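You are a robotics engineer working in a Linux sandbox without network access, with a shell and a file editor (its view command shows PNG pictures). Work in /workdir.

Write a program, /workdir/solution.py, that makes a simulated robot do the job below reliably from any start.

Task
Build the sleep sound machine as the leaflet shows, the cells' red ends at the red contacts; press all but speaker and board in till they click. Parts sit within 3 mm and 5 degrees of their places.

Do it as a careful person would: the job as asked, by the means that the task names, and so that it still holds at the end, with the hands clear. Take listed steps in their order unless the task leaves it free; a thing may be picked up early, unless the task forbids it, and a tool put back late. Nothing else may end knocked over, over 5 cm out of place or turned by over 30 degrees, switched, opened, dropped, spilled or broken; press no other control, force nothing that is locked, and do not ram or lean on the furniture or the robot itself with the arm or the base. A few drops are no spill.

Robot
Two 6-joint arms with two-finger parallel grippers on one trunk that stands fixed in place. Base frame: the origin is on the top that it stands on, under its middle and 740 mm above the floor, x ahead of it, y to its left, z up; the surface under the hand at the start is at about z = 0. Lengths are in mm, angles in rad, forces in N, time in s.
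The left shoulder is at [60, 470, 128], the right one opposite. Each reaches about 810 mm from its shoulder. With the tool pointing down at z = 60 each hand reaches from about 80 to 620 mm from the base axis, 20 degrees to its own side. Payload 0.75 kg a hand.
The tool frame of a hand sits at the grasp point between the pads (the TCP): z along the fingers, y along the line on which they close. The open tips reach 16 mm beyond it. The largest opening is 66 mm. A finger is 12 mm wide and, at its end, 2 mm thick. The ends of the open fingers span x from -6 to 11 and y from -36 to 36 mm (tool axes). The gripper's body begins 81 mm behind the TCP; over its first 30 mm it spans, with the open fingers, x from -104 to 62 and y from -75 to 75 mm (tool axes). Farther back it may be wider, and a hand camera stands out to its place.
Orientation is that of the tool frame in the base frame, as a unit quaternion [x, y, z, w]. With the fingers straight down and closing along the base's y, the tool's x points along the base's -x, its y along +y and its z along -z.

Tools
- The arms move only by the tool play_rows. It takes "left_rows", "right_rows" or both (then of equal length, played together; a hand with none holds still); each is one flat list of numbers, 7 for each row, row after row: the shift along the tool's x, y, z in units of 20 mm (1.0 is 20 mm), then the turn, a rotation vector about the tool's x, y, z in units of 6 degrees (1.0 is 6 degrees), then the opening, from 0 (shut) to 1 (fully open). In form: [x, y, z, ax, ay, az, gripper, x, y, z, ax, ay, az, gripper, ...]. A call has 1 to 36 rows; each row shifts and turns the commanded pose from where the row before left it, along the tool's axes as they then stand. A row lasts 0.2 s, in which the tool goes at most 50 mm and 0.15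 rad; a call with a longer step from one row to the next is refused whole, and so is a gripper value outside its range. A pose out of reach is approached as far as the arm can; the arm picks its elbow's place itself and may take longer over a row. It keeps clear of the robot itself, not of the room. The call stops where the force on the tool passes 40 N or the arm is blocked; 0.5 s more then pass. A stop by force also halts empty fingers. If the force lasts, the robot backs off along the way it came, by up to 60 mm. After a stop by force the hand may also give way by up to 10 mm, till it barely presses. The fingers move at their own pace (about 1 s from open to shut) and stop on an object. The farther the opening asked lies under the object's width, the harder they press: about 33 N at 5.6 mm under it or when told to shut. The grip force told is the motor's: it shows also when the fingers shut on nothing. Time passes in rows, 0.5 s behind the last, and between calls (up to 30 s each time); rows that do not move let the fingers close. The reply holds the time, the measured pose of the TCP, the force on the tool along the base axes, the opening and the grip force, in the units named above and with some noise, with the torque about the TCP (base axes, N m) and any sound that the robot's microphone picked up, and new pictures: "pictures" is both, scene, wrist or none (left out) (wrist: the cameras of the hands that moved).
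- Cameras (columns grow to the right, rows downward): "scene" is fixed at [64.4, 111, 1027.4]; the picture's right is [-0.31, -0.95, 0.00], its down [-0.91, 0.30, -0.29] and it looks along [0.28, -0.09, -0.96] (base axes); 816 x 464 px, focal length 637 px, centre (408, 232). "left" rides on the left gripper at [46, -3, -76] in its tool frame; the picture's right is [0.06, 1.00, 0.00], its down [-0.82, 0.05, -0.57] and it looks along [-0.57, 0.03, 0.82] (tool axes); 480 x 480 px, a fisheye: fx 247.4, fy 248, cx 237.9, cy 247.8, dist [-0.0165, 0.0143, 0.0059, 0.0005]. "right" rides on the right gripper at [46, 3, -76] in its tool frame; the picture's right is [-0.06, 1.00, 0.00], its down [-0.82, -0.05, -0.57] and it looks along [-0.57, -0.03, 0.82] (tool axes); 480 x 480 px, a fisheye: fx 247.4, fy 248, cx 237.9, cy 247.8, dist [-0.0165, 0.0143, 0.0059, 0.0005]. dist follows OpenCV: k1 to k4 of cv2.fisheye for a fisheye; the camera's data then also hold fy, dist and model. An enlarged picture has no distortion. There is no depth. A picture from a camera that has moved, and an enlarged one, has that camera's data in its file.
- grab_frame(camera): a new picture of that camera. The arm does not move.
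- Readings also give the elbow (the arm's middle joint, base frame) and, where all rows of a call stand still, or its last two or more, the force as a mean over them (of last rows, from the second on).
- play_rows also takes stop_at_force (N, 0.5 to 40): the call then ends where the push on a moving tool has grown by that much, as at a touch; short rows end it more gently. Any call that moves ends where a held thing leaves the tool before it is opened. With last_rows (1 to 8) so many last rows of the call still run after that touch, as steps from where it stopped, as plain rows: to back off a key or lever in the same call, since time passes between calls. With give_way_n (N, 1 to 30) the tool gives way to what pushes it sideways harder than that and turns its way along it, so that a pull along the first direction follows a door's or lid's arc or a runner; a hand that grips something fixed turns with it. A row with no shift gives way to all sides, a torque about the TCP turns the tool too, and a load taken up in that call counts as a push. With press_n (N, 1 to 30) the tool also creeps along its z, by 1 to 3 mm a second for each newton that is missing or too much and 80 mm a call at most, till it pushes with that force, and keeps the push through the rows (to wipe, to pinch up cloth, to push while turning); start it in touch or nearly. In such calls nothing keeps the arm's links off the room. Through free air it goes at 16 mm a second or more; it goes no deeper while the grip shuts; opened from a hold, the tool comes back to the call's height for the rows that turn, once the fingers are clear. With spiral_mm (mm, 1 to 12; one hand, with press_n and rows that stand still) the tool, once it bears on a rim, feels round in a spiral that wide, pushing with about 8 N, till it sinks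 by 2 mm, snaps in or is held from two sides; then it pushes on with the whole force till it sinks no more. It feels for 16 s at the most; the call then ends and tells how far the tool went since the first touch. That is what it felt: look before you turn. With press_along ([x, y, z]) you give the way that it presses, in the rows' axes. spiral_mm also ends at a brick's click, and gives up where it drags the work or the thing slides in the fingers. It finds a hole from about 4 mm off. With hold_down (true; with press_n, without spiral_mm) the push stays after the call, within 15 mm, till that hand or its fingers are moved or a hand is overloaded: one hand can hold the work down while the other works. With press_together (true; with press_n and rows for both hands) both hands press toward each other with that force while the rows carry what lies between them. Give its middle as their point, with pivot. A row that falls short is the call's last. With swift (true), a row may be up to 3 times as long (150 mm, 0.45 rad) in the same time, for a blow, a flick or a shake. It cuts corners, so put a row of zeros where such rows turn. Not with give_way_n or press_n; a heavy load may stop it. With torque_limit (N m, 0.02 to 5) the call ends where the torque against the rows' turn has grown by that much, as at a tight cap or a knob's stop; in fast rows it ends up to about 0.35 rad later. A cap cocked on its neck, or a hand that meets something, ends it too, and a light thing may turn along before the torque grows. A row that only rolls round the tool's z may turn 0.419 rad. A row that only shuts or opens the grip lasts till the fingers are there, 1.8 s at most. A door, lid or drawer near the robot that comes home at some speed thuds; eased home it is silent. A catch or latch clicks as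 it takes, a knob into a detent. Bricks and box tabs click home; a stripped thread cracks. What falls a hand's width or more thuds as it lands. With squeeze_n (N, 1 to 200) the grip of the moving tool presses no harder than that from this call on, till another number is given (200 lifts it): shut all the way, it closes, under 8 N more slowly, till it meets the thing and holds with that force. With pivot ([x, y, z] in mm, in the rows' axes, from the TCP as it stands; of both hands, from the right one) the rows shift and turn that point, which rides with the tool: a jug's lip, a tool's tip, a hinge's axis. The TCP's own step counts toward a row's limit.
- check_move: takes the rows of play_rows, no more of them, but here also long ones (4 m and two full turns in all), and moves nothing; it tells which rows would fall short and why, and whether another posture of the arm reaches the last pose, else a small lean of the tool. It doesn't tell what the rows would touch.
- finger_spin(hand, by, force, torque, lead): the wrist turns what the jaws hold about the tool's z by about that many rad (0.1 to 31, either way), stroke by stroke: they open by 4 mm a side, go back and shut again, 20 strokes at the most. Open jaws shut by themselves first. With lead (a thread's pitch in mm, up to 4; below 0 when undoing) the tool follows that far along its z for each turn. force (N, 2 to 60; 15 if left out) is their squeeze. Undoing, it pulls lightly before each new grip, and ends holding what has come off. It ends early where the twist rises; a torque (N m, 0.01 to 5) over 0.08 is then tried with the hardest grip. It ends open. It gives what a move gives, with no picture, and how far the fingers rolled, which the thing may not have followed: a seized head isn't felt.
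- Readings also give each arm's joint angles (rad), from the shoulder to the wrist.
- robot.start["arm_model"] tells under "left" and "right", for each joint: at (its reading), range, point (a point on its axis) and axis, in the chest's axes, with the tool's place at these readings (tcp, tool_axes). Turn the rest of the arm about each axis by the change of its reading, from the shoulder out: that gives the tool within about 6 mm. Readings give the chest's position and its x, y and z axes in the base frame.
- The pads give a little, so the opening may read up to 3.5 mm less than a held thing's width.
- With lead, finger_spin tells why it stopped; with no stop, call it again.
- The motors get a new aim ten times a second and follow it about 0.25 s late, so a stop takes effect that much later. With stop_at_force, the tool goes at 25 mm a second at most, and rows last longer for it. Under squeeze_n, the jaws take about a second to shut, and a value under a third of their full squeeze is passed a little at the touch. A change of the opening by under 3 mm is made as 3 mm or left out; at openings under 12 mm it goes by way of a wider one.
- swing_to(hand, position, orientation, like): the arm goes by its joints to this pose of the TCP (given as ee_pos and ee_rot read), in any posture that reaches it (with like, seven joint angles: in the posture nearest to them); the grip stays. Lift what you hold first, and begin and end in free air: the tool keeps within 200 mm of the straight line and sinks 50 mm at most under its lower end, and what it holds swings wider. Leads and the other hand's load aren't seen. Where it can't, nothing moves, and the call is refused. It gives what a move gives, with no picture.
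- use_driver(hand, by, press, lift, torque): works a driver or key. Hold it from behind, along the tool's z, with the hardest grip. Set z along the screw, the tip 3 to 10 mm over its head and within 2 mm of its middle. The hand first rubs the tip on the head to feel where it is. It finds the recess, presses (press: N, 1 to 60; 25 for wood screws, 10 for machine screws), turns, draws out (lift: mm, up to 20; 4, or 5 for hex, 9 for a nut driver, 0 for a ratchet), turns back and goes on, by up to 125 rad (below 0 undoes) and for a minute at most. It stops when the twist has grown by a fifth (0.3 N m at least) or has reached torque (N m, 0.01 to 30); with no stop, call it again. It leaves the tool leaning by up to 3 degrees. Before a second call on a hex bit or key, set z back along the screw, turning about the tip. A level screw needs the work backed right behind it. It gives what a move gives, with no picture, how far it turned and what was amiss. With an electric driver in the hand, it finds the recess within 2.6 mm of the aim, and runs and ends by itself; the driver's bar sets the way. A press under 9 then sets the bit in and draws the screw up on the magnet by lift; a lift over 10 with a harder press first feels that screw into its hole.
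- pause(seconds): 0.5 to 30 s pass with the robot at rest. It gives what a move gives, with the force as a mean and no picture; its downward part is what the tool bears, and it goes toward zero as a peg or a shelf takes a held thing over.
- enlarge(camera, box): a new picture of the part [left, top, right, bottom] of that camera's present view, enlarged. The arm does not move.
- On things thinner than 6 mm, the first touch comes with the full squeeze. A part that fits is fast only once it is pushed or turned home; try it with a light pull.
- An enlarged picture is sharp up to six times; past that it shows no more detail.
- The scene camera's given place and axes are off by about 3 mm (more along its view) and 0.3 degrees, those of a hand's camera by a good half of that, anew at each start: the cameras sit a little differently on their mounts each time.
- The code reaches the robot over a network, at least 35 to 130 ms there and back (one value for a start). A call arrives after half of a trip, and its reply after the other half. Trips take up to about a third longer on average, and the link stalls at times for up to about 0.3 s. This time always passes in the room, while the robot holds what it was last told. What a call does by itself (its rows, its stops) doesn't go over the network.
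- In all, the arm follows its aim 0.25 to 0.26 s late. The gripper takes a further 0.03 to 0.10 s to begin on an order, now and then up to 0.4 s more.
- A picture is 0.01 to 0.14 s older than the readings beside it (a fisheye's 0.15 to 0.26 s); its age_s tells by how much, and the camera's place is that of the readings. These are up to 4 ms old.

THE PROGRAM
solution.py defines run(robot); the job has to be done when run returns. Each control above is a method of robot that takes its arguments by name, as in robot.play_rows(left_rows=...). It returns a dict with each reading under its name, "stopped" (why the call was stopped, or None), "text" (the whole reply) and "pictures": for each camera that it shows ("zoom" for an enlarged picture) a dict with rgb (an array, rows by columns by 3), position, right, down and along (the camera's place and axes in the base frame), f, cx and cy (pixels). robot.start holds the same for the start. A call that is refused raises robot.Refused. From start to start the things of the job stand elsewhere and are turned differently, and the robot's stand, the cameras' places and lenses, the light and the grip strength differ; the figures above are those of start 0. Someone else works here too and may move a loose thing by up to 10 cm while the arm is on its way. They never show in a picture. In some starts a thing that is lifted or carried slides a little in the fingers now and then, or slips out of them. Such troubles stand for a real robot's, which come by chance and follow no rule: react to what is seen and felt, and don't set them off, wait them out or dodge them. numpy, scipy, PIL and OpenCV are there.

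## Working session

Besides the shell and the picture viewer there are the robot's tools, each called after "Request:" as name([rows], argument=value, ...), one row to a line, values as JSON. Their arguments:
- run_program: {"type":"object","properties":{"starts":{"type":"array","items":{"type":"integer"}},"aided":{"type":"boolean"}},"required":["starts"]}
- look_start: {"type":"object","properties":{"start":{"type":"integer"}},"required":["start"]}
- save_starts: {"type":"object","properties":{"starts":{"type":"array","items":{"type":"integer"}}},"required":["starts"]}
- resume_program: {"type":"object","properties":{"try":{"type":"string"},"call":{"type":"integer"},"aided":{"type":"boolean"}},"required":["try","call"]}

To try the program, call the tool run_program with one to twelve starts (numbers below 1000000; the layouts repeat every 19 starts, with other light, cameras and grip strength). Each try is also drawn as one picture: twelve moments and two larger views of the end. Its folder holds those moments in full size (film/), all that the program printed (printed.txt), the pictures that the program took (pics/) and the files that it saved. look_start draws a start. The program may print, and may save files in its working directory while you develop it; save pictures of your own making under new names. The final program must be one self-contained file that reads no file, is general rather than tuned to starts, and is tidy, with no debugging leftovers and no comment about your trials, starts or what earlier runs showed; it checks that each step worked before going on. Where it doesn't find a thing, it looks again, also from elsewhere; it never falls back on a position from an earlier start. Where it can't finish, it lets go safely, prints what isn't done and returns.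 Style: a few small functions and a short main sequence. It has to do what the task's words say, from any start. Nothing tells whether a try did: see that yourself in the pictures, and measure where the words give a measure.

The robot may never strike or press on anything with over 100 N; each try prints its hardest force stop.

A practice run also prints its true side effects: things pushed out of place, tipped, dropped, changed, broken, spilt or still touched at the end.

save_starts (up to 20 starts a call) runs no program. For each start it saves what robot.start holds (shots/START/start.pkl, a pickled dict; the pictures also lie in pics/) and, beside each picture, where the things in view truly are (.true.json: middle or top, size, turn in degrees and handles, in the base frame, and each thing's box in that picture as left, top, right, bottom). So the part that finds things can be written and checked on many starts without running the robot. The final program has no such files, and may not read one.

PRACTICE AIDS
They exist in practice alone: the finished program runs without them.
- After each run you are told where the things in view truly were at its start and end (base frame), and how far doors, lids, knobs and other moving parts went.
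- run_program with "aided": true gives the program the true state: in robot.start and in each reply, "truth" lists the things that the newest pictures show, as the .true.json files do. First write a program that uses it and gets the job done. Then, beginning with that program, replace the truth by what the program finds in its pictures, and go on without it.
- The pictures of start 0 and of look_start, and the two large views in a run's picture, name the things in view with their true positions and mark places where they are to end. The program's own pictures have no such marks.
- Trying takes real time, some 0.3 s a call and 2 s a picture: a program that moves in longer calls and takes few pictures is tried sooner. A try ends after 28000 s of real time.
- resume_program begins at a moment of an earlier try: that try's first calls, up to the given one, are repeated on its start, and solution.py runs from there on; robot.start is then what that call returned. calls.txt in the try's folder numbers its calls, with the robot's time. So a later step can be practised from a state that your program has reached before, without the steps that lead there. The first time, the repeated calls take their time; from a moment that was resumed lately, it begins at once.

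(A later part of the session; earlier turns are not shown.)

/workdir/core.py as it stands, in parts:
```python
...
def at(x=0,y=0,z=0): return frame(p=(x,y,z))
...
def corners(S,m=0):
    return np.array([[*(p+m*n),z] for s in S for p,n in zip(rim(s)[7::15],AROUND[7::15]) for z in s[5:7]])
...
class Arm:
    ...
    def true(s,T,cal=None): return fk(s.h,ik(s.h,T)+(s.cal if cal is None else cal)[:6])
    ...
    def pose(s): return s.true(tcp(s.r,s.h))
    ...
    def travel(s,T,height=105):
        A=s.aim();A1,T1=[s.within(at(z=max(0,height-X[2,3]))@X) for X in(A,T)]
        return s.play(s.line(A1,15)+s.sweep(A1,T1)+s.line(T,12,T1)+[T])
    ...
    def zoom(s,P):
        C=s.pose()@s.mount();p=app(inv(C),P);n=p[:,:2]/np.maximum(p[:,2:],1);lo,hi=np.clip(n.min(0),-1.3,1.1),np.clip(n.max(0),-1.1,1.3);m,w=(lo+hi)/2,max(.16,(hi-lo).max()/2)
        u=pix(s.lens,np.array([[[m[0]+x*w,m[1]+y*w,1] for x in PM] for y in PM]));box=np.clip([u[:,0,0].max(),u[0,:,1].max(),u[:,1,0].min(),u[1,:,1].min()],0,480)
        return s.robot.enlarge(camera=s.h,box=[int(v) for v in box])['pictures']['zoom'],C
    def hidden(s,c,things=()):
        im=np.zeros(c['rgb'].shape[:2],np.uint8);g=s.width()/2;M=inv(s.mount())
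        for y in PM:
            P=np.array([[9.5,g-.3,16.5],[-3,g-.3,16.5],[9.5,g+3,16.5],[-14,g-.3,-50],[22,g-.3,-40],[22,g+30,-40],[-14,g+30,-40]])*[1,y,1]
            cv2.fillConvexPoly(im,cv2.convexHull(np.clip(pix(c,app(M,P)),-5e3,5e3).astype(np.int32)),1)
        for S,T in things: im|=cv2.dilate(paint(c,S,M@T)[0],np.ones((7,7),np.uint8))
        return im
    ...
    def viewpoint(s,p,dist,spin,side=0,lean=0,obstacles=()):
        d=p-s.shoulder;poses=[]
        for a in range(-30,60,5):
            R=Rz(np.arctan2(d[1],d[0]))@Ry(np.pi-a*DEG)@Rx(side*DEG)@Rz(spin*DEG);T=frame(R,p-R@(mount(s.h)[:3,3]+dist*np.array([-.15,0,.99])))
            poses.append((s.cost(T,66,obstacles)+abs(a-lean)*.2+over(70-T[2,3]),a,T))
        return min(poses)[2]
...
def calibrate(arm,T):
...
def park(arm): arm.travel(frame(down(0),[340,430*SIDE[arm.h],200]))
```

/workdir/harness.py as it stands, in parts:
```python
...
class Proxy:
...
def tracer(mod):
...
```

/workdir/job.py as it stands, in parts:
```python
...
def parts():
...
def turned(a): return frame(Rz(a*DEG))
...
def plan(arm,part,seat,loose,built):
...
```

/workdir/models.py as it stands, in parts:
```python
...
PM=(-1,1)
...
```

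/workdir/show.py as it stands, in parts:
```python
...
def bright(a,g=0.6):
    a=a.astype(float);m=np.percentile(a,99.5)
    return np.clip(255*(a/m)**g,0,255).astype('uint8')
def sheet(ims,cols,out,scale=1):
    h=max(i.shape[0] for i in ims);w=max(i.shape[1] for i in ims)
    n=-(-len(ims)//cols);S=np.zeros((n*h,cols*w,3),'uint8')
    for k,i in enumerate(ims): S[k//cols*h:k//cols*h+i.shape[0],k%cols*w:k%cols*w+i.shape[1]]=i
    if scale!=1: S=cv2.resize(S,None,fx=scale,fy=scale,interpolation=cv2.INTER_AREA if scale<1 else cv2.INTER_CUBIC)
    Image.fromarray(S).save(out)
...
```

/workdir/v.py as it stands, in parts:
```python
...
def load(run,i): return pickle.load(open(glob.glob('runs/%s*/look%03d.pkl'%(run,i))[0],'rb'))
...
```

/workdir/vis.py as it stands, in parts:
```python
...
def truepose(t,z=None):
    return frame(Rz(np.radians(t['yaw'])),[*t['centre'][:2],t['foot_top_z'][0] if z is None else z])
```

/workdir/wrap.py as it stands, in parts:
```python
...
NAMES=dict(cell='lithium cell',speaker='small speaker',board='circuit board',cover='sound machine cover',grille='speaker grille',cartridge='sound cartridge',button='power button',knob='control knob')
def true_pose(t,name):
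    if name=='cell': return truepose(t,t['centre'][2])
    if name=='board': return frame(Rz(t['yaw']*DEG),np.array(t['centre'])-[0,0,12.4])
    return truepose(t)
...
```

View /tmp/a.png

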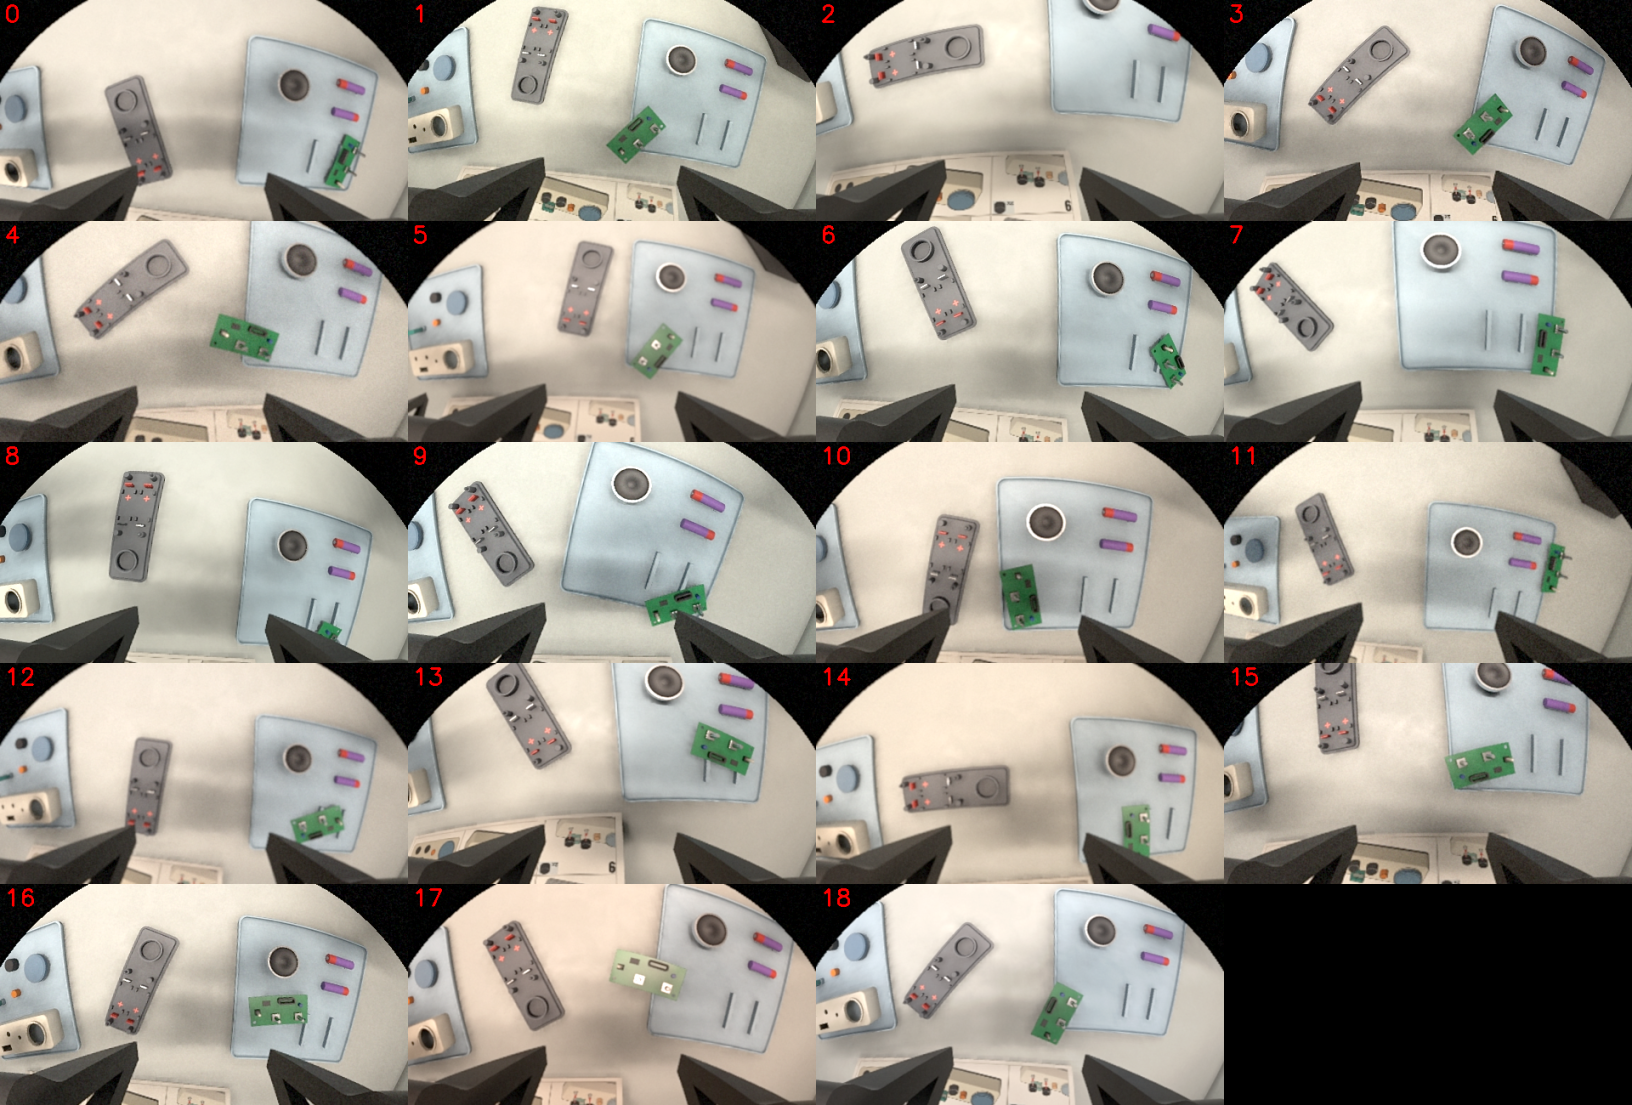

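```bash
cd /workdir; python3 - <<'E'
import pickle,cv2,numpy as np,json,collections
np.set_printoptions(suppress=True,precision=2,linewidth=200)
D=collections.defaultdict(list)
for i in range(19):
    p=pickle.load(open(f'shots/{i}/start.pkl','rb'))['pictures']
    for h in('left','right'):
        im=cv2.GaussianBlur(p[h]['rgb'].astype('f4'),(0,0),.8);T=[t for t in json.load(open(f'shots/{i}/pics/000_{h}.true.json'))['things'] if 'box' in t]
        key='box'
        ch=[t for t in T if 'chassis' in t['name']]
        if not ch: continue
        b=np.array(ch[0][key]).astype(int);reg=im[max(b[1]-10,0):b[3]+10,max(b[0]-10,0):b[2]+10].reshape(-1,3);s=reg.sum(1);w=np.median(reg[(s>np.percentile(s,60))],0)
        D['white'].append(np.r_[w[1],np.log(w[[0,2]]/w[1])])
        for t in T:
            l,tp,r,bt=t[key];cx,cy=int((l+r)/2),int((tp+bt)/2)
            if cy>190 or not 30<cx<450 or 'leaf' in t['name']: continue
            k=max(1,int(min(r-l,bt-tp)*.2));c=np.log((np.median(im[max(cy-k,0):cy+k+1,cx-k:cx+k+1].reshape(-1,3),0)+4)/(w+4))
            D[t['name']].append([c[1],c[0]-c[1],c[2]-c[1]])
for k,v in D.items(): v=np.array(v);print('%-24s'%k,len(v),*np.percentile(v,[5,50,95],axis=0).T)
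E
```

```text
white                    38 [126.19 151.8  185.41] [0.01 0.06 0.1 ] [-0.13 -0.11 -0.07]
sound machine chassis    37 [-1.   -0.72 -0.62] [-0.01  0.    0.01] [0.05 0.06 0.08]
small speaker            20 [-1.52 -1.27 -1.  ] [0.03 0.04 0.05] [0.01 0.03 0.04]
circuit board            20 [-1.4  -0.94 -0.62] [-1.02 -0.78 -0.1 ] [-0.49 -0.41 -0.08]
lithium cell             38 [-1.4  -1.04 -0.92] [0.33 0.37 0.42] [0.58 0.64 0.68]
cell tray                21 [-0.37 -0.28 -0.2 ] [-0.12 -0.12 -0.1 ] [0.1  0.11 0.12]
speaker grille           27 [-0.98 -0.45 -0.35] [-0.24 -0.24 -0.2 ] [0.2  0.22 0.22]
sound cartridge          19 [-0.75 -0.6  -0.46] [-0.81 -0.73 -0.49] [-0.05 -0.04 -0.01]
power button             20 [-0.83 -0.53 -0.31] [0.51 0.59 0.62] [-0.68 -0.55 -0.39]
control knob             33 [-1.72 -1.16 -0.72] [-0.    0.03  0.05] [0.01 0.04 0.05]
cover tray               31 [-0.46 -0.28 -0.1 ] [-0.11 -0.08 -0.04] [-0.    0.08  0.14]
sound machine cover      18 [-0.64 -0.25 -0.04] [0.05 0.06 0.07] [-0.08 -0.07 -0.05]
```

```bash
cd /workdir; cat > solution.py <<'E'
import sys; sys.path.insert(0,'/workdir')
import core,harness,pickle,os
from job import *
from wrap import NAMES,true_pose
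harness.tracer(core)
def run(robot):
    robot=harness.Proxy(robot);tr=robot.truth;out=[]
    arms={h:Arm(robot,h) for h in SIDE};P=parts()
    def snap(a,p,r,tag):
        c,C=a.zoom(np.array(p)+np.array([[x*r,y*r,0] for x in PM for y in PM]))
        out.append(dict(c=c,C=C,h=a.h,tag=tag,occ=a.hidden(c),truth=robot.last.get('truth'),cal=a.cal,p=p,read=tcp(a.r,a.h)));pickle.dump(out,open('views.pkl','wb'))
    park(arms['left'])
    for h in('right','left'):
        a=arms[h];s=SIDE[h]
        a.travel(a.viewpoint(np.array([295,25,0.]),320,-60*s,0,10),150);snap(a,(295,25,0),150,'chassis')
        calibrate(a,truepose(tr['sound machine chassis'][0]))
        for p in([(290,-230,0),(130,-290,0)] if s<0 else[(290,270,0)]):
            a.travel(a.viewpoint(np.array(p,float),320,0,0,0),150);snap(a,p,150,'survey')
        for i,p in enumerate(P):
            if p.hand!=h or i==1: continue
            p.pose=true_pose(tr[NAMES[p.name]][int(i in(1,9))],p.name)
            cost,G,touch,width,turns,info=plan(a,p,p.pose,[],[]);a.travel(p.pose@turned(turns[0])@G@at(z=-75),120);snap(a,p.pose[:3,3],max(55,np.ptp(corners(p.shape),axis=0).max()*.7),p.name)
            if p.name=='cartridge':
                for side in PM: a.travel(a.viewpoint(p.pose[:3,3]+[0,0,20],170,0,side*25,0),100);snap(a,p.pose[:3,3]+[0,0,20],30,'side')
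        park(a)
E
```

```text
(no output)
```

Request:
run_program(starts=[19,24,28,30,32,36,25,29], aided=true)

```text
start 19: the program ran to its end; ended at 153 s after 67 calls; force stops 0; side effects: none; picture: runs/018_start19/film.png
truly, at the start (base frame, mm): sound machine chassis middle [357.0, 25.0, 17.0], turned 17.0 degrees; small speaker middle [273.0, 222.0, 19.0], turned -89.0 degrees; circuit board middle [371.0, 354.0, 25.0], turned 169.0 degrees; lithium cell middle [248.0, 327.0, 11.0], turned -89.0 degrees; lithium cell middle [293.0, 328.0, 11.0], turned 91.0 degrees; sound machine cover middle [389.0, -260.0, 25.0], turned -96.0 degrees; speaker grille middle [292.0, -195.0, 12.0], turned -96.0 degrees; sound cartridge middle [318.0, -313.0, 23.0], turned -96.0 degrees; power button middle [316.0, -258.0, 11.0], turned -96.0 degrees; control knob middle [267.0, -248.0, 12.0], turned -96.0 degrees; control knob middle [166.0, -340.0, 8.0], turned -150.0 degrees; cell tray middle [319.0, 276.0, 7.0], turned -89.0 degrees; cover tray middle [332.0, -254.0, 6.0], turned -96.0 degrees; leaflet middle [584.0, 38.0, 133.0], turned -95.0 degrees
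truly, at the end (base frame, mm): sound machine chassis middle [357.0, 25.0, 17.0], turned 17.0 degrees; small speaker middle [273.0, 222.0, 19.0], turned -89.0 degrees; circuit board middle [371.0, 354.0, 25.0], turned 169.0 degrees; lithium cell middle [248.0, 327.0, 11.0], turned -89.0 degrees; lithium cell middle [293.0, 328.0, 11.0], turned 91.0 degrees; sound machine cover middle [389.0, -260.0, 25.0], turned -96.0 degrees; speaker grille middle [292.0, -195.0, 12.0], turned -96.0 degrees; sound cartridge middle [318.0, -313.0, 23.0], turned -96.0 degrees; power button middle [316.0, -258.0, 11.0], turned -96.0 degrees; control knob middle [267.0, -248.0, 12.0], turned -96.0 degrees; control knob middle [166.0, -340.0, 8.0], turned -150.0 degrees; cell tray middle [319.0, 276.0, 7.0], turned -89.0 degrees; cover tray middle [332.0, -254.0, 6.0], turned -96.0 degrees

start 24: the program ran to its end; ended at 142 s after 67 calls; force stops 0; side effects: none; picture: runs/018_start24/film.png
truly, at the start (base frame, mm): sound machine chassis middle [242.0, 107.0, 17.0], turned -15.0 degrees; small speaker middle [222.0, 237.0, 19.0], turned -93.0 degrees; circuit board middle [346.0, 226.0, 23.0], turned -36.0 degrees; lithium cell middle [204.0, 343.0, 11.0], turned -93.0 degrees; lithium cell middle [249.0, 341.0, 11.0], turned 87.0 degrees; sound machine cover middle [324.0, -195.0, 25.0], turned -95.0 degrees; speaker grille middle [226.0, -131.0, 12.0], turned -95.0 degrees; sound cartridge middle [254.0, -249.0, 23.0], turned -95.0 degrees; power button middle [251.0, -193.0, 11.0], turned -95.0 degrees; control knob middle [202.0, -184.0, 12.0], turned -95.0 degrees; control knob middle [76.0, -319.0, 8.0], turned 20.0 degrees; cover tray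 middle [267.0, -190.0, 6.0], turned -95.0 degrees; cell tray middle [272.0, 287.0, 7.0], turned -93.0 degrees; leaflet middle [527.0, -12.0, 133.0], turned -92.0 degrees
truly, at the end (base frame, mm): sound machine chassis middle [242.0, 107.0, 17.0], turned -15.0 degrees; small speaker middle [222.0, 237.0, 19.0], turned -93.0 degrees; circuit board middle [346.0, 226.0, 23.0], turned -36.0 degrees; lithium cell middle [204.0, 343.0, 11.0], turned -93.0 degrees; lithium cell middle [249.0, 341.0, 11.0], turned 87.0 degrees; sound machine cover middle [324.0, -195.0, 25.0], turned -95.0 degrees; speaker grille middle [226.0, -131.0, 12.0], turned -95.0 degrees; sound cartridge middle [254.0, -249.0, 23.0], turned -95.0 degrees; power button middle [251.0, -193.0, 11.0], turned -95.0 degrees; control knob middle [202.0, -184.0, 12.0], turned -95.0 degrees; control knob middle [76.0, -319.0, 8.0], turned 20.0 degrees; cell tray middle [272.0, 287.0, 7.0], turned -93.0 degrees; cover tray middle [267.0, -190.0, 6.0], turned -95.0 degrees

start 28: the program ran to its end; ended at 149 s after 67 calls; force stops 0; side effects: none; picture: runs/018_start28/film.png
truly, at the start (base frame, mm): sound machine chassis middle [302.0, -54.0, 17.0], turned -149.0 degrees; small speaker middle [244.0, 129.0, 19.0], turned -100.0 degrees; circuit board middle [403.0, 217.0, 27.0], turned 115.0 degrees; lithium cell middle [241.0, 236.0, 11.0], turned -100.0 degrees; lithium cell middle [285.0, 229.0, 11.0], turned 80.0 degrees; sound machine cover middle [380.0, -257.0, 25.0], turned -89.0 degrees; speaker grille middle [276.0, -204.0, 12.0], turned -89.0 degrees; sound cartridge middle [315.0, -318.0, 23.0], turned -89.0 degrees; power button middle [307.0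, -263.0, 11.0], turned -89.0 degrees; control knob middle [257.0, -259.0, 12.0], turned -89.0 degrees; control knob middle [91.0, -284.0, 8.0], turned 151.0 degrees; cover tray middle [322.0, -258.0, 6.0], turned -89.0 degrees; cell tray middle [301.0, 172.0, 7.0], turned -100.0 degrees; leaflet middle [598.0, 22.0, 133.0], turned -90.0 degrees
truly, at the end (base frame, mm): sound machine chassis middle [302.0, -54.0, 17.0], turned -149.0 degrees; small speaker middle [244.0, 129.0, 19.0], turned -100.0 degrees; circuit board middle [403.0, 217.0, 27.0], turned 115.0 degrees; lithium cell middle [241.0, 236.0, 11.0], turned -100.0 degrees; lithium cell middle [285.0, 229.0, 11.0], turned 80.0 degrees; sound machine cover middle [380.0, -257.0, 25.0], turned -89.0 degrees; speaker grille middle [276.0, -204.0, 12.0], turned -89.0 degrees; sound cartridge middle [315.0, -318.0, 23.0], turned -89.0 degrees; power button middle [307.0, -263.0, 11.0], turned -89.0 degrees; control knob middle [257.0, -259.0, 12.0], turned -89.0 degrees; control knob middle [91.0, -284.0, 8.0], turned 151.0 degrees; cover tray middle [322.0, -258.0, 6.0], turned -89.0 degrees; cell tray middle [301.0, 172.0, 7.0], turned -100.0 degrees

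start 30: the program ran to its end; ended at 150 s after 67 calls; force stops 0; side effects: none; picture: runs/018_start30/film.png
truly, at the start (base frame, mm): sound machine chassis middle [289.0, -12.0, 17.0], turned 22.0 degrees; small speaker middle [288.0, 216.0, 19.0], turned -88.0 degrees; circuit board middle [302.0, 393.0, 21.0], turned -178.0 degrees; lithium cell middle [261.0, 320.0, 11.0], turned -88.0 degrees; lithium cell middle [306.0, 322.0, 11.0], turned 92.0 degrees; sound machine cover middle [381.0, -235.0, 25.0], turned -100.0 degrees; speaker grille middle [290.0, -163.0, 12.0], turned -100.0 degrees; sound cartridge middle [306.0, -282.0, 23.0], turned -100.0 degrees; power button middle [309.0, -227.0, 11.0], turned -100.0 degrees; control knob middle [260.0, -213.0, 12.0], turned -100.0 degrees; control knob middle [214.0, -297.0, 12.0], turned 132.0 degrees; cover tray middle [324.0, -225.0, 6.0], turned -100.0 degrees; cell tray middle [334.0, 270.0, 7.0], turned -88.0 degrees; leaflet middle [576.0, -47.0, 133.0], turned -92.0 degrees
truly, at the end (base frame, mm): sound machine chassis middle [289.0, -12.0, 17.0], turned 22.0 degrees; small speaker middle [288.0, 216.0, 19.0], turned -88.0 degrees; circuit board middle [302.0, 393.0, 21.0], turned -178.0 degrees; lithium cell middle [261.0, 320.0, 11.0], turned -88.0 degrees; lithium cell middle [306.0, 322.0, 11.0], turned 92.0 degrees; sound machine cover middle [381.0, -235.0, 25.0], turned -100.0 degrees; speaker grille middle [290.0, -163.0, 12.0], turned -100.0 degrees; sound cartridge middle [306.0, -282.0, 23.0], turned -100.0 degrees; power button middle [309.0, -227.0, 11.0], turned -100.0 degrees; control knob middle [260.0, -213.0, 12.0], turned -100.0 degrees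; control knob middle [214.0, -297.0, 12.0], turned 132.0 degrees; cell tray middle [334.0, 270.0, 7.0], turned -88.0 degrees; cover tray middle [324.0, -225.0, 6.0], turned -100.0 degrees

start 32: the program ran to its end; ended at 139 s after 67 calls; force stops 0; side effects: none; picture: runs/018_start32/film.png
truly, at the start (base frame, mm): sound machine chassis middle [273.0, 74.0, 17.0], turned 26.0 degrees; small speaker middle [243.0, 244.0, 19.0], turned -85.0 degrees; circuit board middle [315.0, 335.0, 28.0], turned -100.0 degrees; lithium cell middle [212.0, 347.0, 11.0], turned -85.0 degrees; lithium cell middle [257.0, 350.0, 11.0], turned 95.0 degrees; sound machine cover middle [338.0, -207.0, 25.0], turned -91.0 degrees; speaker grille middle [236.0, -150.0, 12.0], turned -91.0 degrees; sound cartridge middle [270.0, -265.0, 23.0], turned -91.0 degrees; power button middle [265.0, -210.0, 11.0], turned -91.0 degrees; control knob middle [215.0, -204.0, 12.0], turned -91.0 degrees; control knob middle [77.0, -312.0, 8.0], turned -13.0 degrees; cover tray middle [280.0, -206.0, 6.0], turned -91.0 degrees; cell tray middle [286.0, 300.0, 7.0], turned -85.0 degrees; leaflet middle [525.0, -7.0, 133.0], turned -88.0 degrees
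truly, at the end (base frame, mm): sound machine chassis middle [273.0, 74.0, 17.0], turned 26.0 degrees; small speaker middle [243.0, 244.0, 19.0], turned -85.0 degrees; circuit board middle [315.0, 335.0, 28.0], turned -100.0 degrees; lithium cell middle [212.0, 347.0, 11.0], turned -85.0 degrees; lithium cell middle [257.0, 350.0, 11.0], turned 95.0 degrees; sound machine cover middle [338.0, -207.0, 25.0], turned -91.0 degrees; speaker grille middle [236.0, -150.0, 12.0], turned -91.0 degrees; sound cartridge middle [270.0, -265.0, 23.0], turned -91.0 degrees; power button middle [265.0, -210.0, 11.0], turned -91.0 degrees; control knob middle [215.0, -204.0, 12.0], turned -91.0 degrees; control knob middle [77.0, -312.0, 8.0], turned -13.0 degrees; cell tray middle [286.0, 300.0, 7.0], turned -85.0 degrees; cover tray middle [280.0, -206.0, 6.0], turned -91.0 degrees

start 36: the program ran to its end; ended at 150 s after 67 calls; force stops 0; side effects: none; picture: runs/018_start36/film.png
truly, at the start (base frame, mm): sound machine chassis middle [276.0, 13.0, 17.0], turned -160.0 degrees; small speaker middle [224.0, 254.0, 19.0], turned -97.0 degrees; circuit board middle [288.0, 175.0, 23.0], turned 74.0 degrees; lithium cell middle [216.0, 361.0, 11.0], turned -97.0 degrees; lithium cell middle [261.0, 355.0, 11.0], turned 83.0 degrees; sound machine cover middle [328.0, -215.0, 25.0], turned -90.0 degrees; speaker grille middle [225.0, -160.0, 12.0], turned -90.0 degrees; sound cartridge middle [262.0, -275.0, 23.0], turned -90.0 degrees; power button middle [255.0, -220.0, 11.0], turned -90.0 degrees; control knob middle [205.0, -215.0, 12.0], turned -90.0 degrees; control knob middle [179.0, -254.0, 12.0], turned -56.0 degrees; cover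 tray middle [270.0, -215.0, 6.0], turned -90.0 degrees; leaflet middle [528.0, -74.0, 133.0], turned -93.0 degrees; cell tray middle [279.0, 299.0, 7.0], turned -97.0 degrees
truly, at the end (base frame, mm): sound machine chassis middle [276.0, 13.0, 17.0], turned -160.0 degrees; small speaker middle [224.0, 254.0, 19.0], turned -97.0 degrees; circuit board middle [288.0, 175.0, 23.0], turned 74.0 degrees; lithium cell middle [216.0, 361.0, 11.0], turned -97.0 degrees; lithium cell middle [261.0, 355.0, 11.0], turned 83.0 degrees; sound machine cover middle [328.0, -215.0, 25.0], turned -90.0 degrees; speaker grille middle [225.0, -160.0, 12.0], turned -90.0 degrees; sound cartridge middle [262.0, -275.0, 23.0], turned -90.0 degrees; power button middle [255.0, -220.0, 11.0], turned -90.0 degrees; control knob middle [205.0, -215.0, 12.0], turned -90.0 degrees; control knob middle [179.0, -254.0, 12.0], turned -56.0 degrees; cell tray middle [279.0, 299.0, 7.0], turned -97.0 degrees; cover tray middle [270.0, -215.0, 6.0], turned -90.0 degrees; leaflet middle [528.0, -74.0, 133.0], turned -93.0 degrees

start 25: the program ran to its end; ended at 140 s after 67 calls; force stops 0; side effects: none; picture: runs/018_start25/film.png
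truly, at the start (base frame, mm): sound machine chassis middle [244.0, 31.0, 17.0], turned 22.0 degrees; small speaker middle [227.0, 245.0, 19.0], turned -84.0 degrees; circuit board middle [322.0, 392.0, 27.0], turned 51.0 degrees; lithium cell middle [194.0, 347.0, 11.0], turned -84.0 degrees; lithium cell middle [239.0, 351.0, 11.0], turned 96.0 degrees; sound machine cover middle [328.0, -215.0, 25.0], turned -90.0 degrees; speaker grille middle [225.0, -160.0, 12.0], turned -90.0 degrees; sound cartridge middle [262.0, -275.0, 23.0], turned -90.0 degrees; power button middle [255.0, -220.0, 11.0], turned -90.0 degrees; control knob middle [205.0, -215.0, 12.0], turned -90.0 degrees; control knob middle [232.0, -350.0, 8.0], turned 22.0 degrees; cover tray middle [270.0, -215.0, 6.0], turned -90.0 degrees; cell tray middle [269.0, 301.0, 7.0], turned -84.0 degrees; leaflet middle [526.0, 12.0, 133.0], turned -94.0 degrees
truly, at the end (base frame, mm): sound machine chassis middle [244.0, 31.0, 17.0], turned 22.0 degrees; small speaker middle [227.0, 245.0, 19.0], turned -84.0 degrees; circuit board middle [322.0, 392.0, 27.0], turned 51.0 degrees; lithium cell middle [194.0, 347.0, 11.0], turned -84.0 degrees; lithium cell middle [239.0, 351.0, 11.0], turned 96.0 degrees; sound machine cover middle [328.0, -215.0, 25.0], turned -90.0 degrees; speaker grille middle [225.0, -160.0, 12.0], turned -90.0 degrees; sound cartridge middle [262.0, -275.0, 23.0], turned -90.0 degrees; power button middle [255.0, -220.0, 11.0], turned -90.0 degrees; control knob middle [205.0, -215.0, 12.0], turned -90.0 degrees; control knob middle [232.0, -350.0, 8.0], turned 22.0 degrees; cell tray middle [269.0, 301.0, 7.0], turned -84.0 degrees; cover tray middle [270.0, -215.0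, 6.0], turned -90.0 degrees

start 29: the program ran to its end; ended at 152 s after 67 calls; force stops 0; side effects: none; picture: runs/018_start29/film.png
truly, at the start (base frame, mm): sound machine chassis middle [351.0, 25.0, 17.0], turned 164.0 degrees; small speaker middle [282.0, 153.0, 19.0], turned -87.0 degrees; circuit board middle [389.0, 132.0, 22.0], turned 13.0 degrees; lithium cell middle [255.0, 256.0, 11.0], turned -87.0 degrees; lithium cell middle [300.0, 259.0, 11.0], turned 93.0 degrees; sound machine cover middle [378.0, -265.0, 25.0], turned -90.0 degrees; speaker grille middle [275.0, -210.0, 12.0], turned -90.0 degrees; sound cartridge middle [312.0, -325.0, 23.0], turned -90.0 degrees; power button middle [305.0, -270.0, 11.0], turned -90.0 degrees; control knob middle [255.0, -265.0, 12.0], turned -90.0 degrees; control knob middle [253.0, -344.0, 12.0], turned -66.0 degrees; cover tray middle [320.0, -265.0, 6.0], turned -90.0 degrees; leaflet middle [581.0, 81.0, 133.0], turned -92.0 degrees; cell tray middle [327.0, 207.0, 7.0], turned -87.0 degrees
truly, at the end (base frame, mm): sound machine chassis middle [351.0, 25.0, 17.0], turned 164.0 degrees; small speaker middle [282.0, 153.0, 19.0], turned -87.0 degrees; circuit board middle [389.0, 132.0, 22.0], turned 13.0 degrees; lithium cell middle [255.0, 256.0, 11.0], turned -87.0 degrees; lithium cell middle [300.0, 259.0, 11.0], turned 93.0 degrees; sound machine cover middle [378.0, -265.0, 25.0], turned -90.0 degrees; speaker grille middle [275.0, -210.0, 12.0], turned -90.0 degrees; sound cartridge middle [312.0, -325.0, 23.0], turned -90.0 degrees; power button middle [305.0, -270.0, 11.0], turned -90.0 degrees; control knob middle [255.0, -265.0, 12.0], turned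 -90.0 degrees; control knob middle [253.0, -344.0, 12.0], turned -66.0 degrees; cover tray middle [320.0, -265.0, 6.0], turned -90.0 degrees; cell tray middle [327.0, 207.0, 7.0], turned -87.0 degrees; leaflet middle [581.0, 81.0, 133.0], turned -92.0 degrees
```

```bash
cd /workdir; grep -h '^cal' runs/018*/log.txt | sed 's/  */ /g' | awk 'NR%3==0' | cut -c1-200; grep -h STOP runs/018*/log.txt; python3 - <<'E'
import pickle,glob,cv2
from show import *
ims=[]
for st in(36,25):
    for v in pickle.load(open(f'runs/018_start{st}/views.pkl','rb')):
        im=bright(v['c']['rgb'],.7).copy();cv2.putText(im,v['tag'],(5,25),0,.9,(255,0,0),2);ims.append(im)
print(len(ims),{i.shape for i in ims})
sheet(ims,8,'/tmp/a.png',.45)
E
```

```text
cal [ 0.08 -0.03 -0.35 0.01 0.27] [-1.86 -0.08 -0. ] [-0.01 -0. 0.01] [357.91 24.12] 16.6 rms [0.7 0.21 0.84 0.48 0.36 1.06 0.9 1.06]
cal [ 0.03 0.02 -0.29 -0.15 0.24] [-1.37 0.98 -0.79] [-0.19 -0.11 -0.05] [358.03 25.21] 16.6 rms [0.73 0.81 0.87 0.45 0.56 0.36 0.48 0.52]
cal [ 0.18 -0.11 0.72 -0.94 1.52] [-0.4 -0.74 -2.52] [0.16 0.01 0.02] [242.79 109.33] -14.5 rms [0.6 0.8 0.94 0.43 0.41 0.48 0.68 0.65]
cal [-0.18 0.33 0.55 -0.82 -2.79] [0.7 0.35 0.76] [-0.3 0.1 0.06] [242.36 106.34] -15.3 rms [0.54 0.46 1.24 0.33 0.49 0.67 0.44 0.32]
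cal [ 0.2 -0.38 -3.32 -2.16 -1.73] [-1.41 1.66 2.42] [ 0. -0.03 -0.01] [262.92 24.89] 21.1 rms [1.01 0.87 1.25 1.42 1.07 1.02 0.78 0.67]
cal [-0.03 0.38 -0.05 0.3 0.65] [ 0.35 0.53 -2.45] [-0.07 0.07 0.04] [240.95 31. ] 22.1 rms [0.72 0.64 0.78 0.57 1.18 1.01 0.67 0.71]
cal [ 0.21 0.01 -0.96 -0.62 1.21] [ 0.69 -0.94 2.8 ] [-0.01 -0.12 -0.08] [305.37 -55.55] -148.9 rms [0.72 0.71 0.67 1.41 1.11 0.51 0.59 0.63]
cal [ 0.08 0.14 -1.92 1.6 0.66] [ 0.37 0.86 -3.27] [0.03 0.15 0.08] [300.35 -49.43] -148.4 rms [0.23 0.69 1.05 0.76 0.57 0.55 0.26 0.36]
cal [-0.26 0.14 1.68 1.32 4.16] [-1.75 0.35 -0.41] [-0.04 0.01 0.03] [341.19 28.46] 164.3 rms [0.82 1.01 0.96 0.72 0.36 0.89 0.82 0.58]
cal [ 0.17 0.13 -0.87 1.12 -1.47] [-1.13 -0.49 1.76] [-0.02 0.02 0.03] [348.16 26.44] 164.2 rms [0.55 0.82 1.24 0.92 0.47 0.26 0.55 0.71]
cal [-0.55 0.74 1.77 -0.57 -3.96] [-0.09 -1.47 -0.55] [-0.02 -0. -0.01] [283.53 -8.57] 22.1 rms [0.78 0.56 0.77 0.75 1.18 1. 0.62 0.49]
cal [-0.04 0.1 0.8 0.64 1.64] [-0.94 -1.14 -1.54] [ 0.21 -0.16 -0.08] [284.04 -13.71] 21.8 rms [0.48 0.28 0.68 0.87 0.49 0.54 0.41 0.82]
cal [ 0.13 -0.2 1.35 -0.22 -0.93] [-1.1 1.23 -4.18] [ 0.01 -0.07 -0.04] [270.06 77.02] 26.9 rms [1.17 1.01 0.9 0.49 0.53 0.47 0.92 0.54]
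cal [-0.08 0.3 -0.01 -2.2 -3.28] [ 0.2 1.77 -0.85] [0.02 0.04 0.03] [279.04 73.82] 26.4 rms [0.3 0.33 0.72 0.34 0.72 0.21 0.59 0.54]
cal [ 0.38 -0.53 -0.7 2.72 -1.44] [ 1.56 -0.79 0.78] [0.04 0.03 0. ] [271.07 10.81] -159.8 rms [1.25 0.84 1.02 1.05 0.7 0.92 0.6 0.96]
cal [-0.19 0.24 0.65 -0.11 -5.65] [-0.31 1.61 -2.11] [-0.07 -0.05 -0.02] [273.73 11.88] -159.5 rms [0.41 0.47 0.71 0.53 0.56 0.37 0.56 0.76]
32 {(480, 480, 3)}
```

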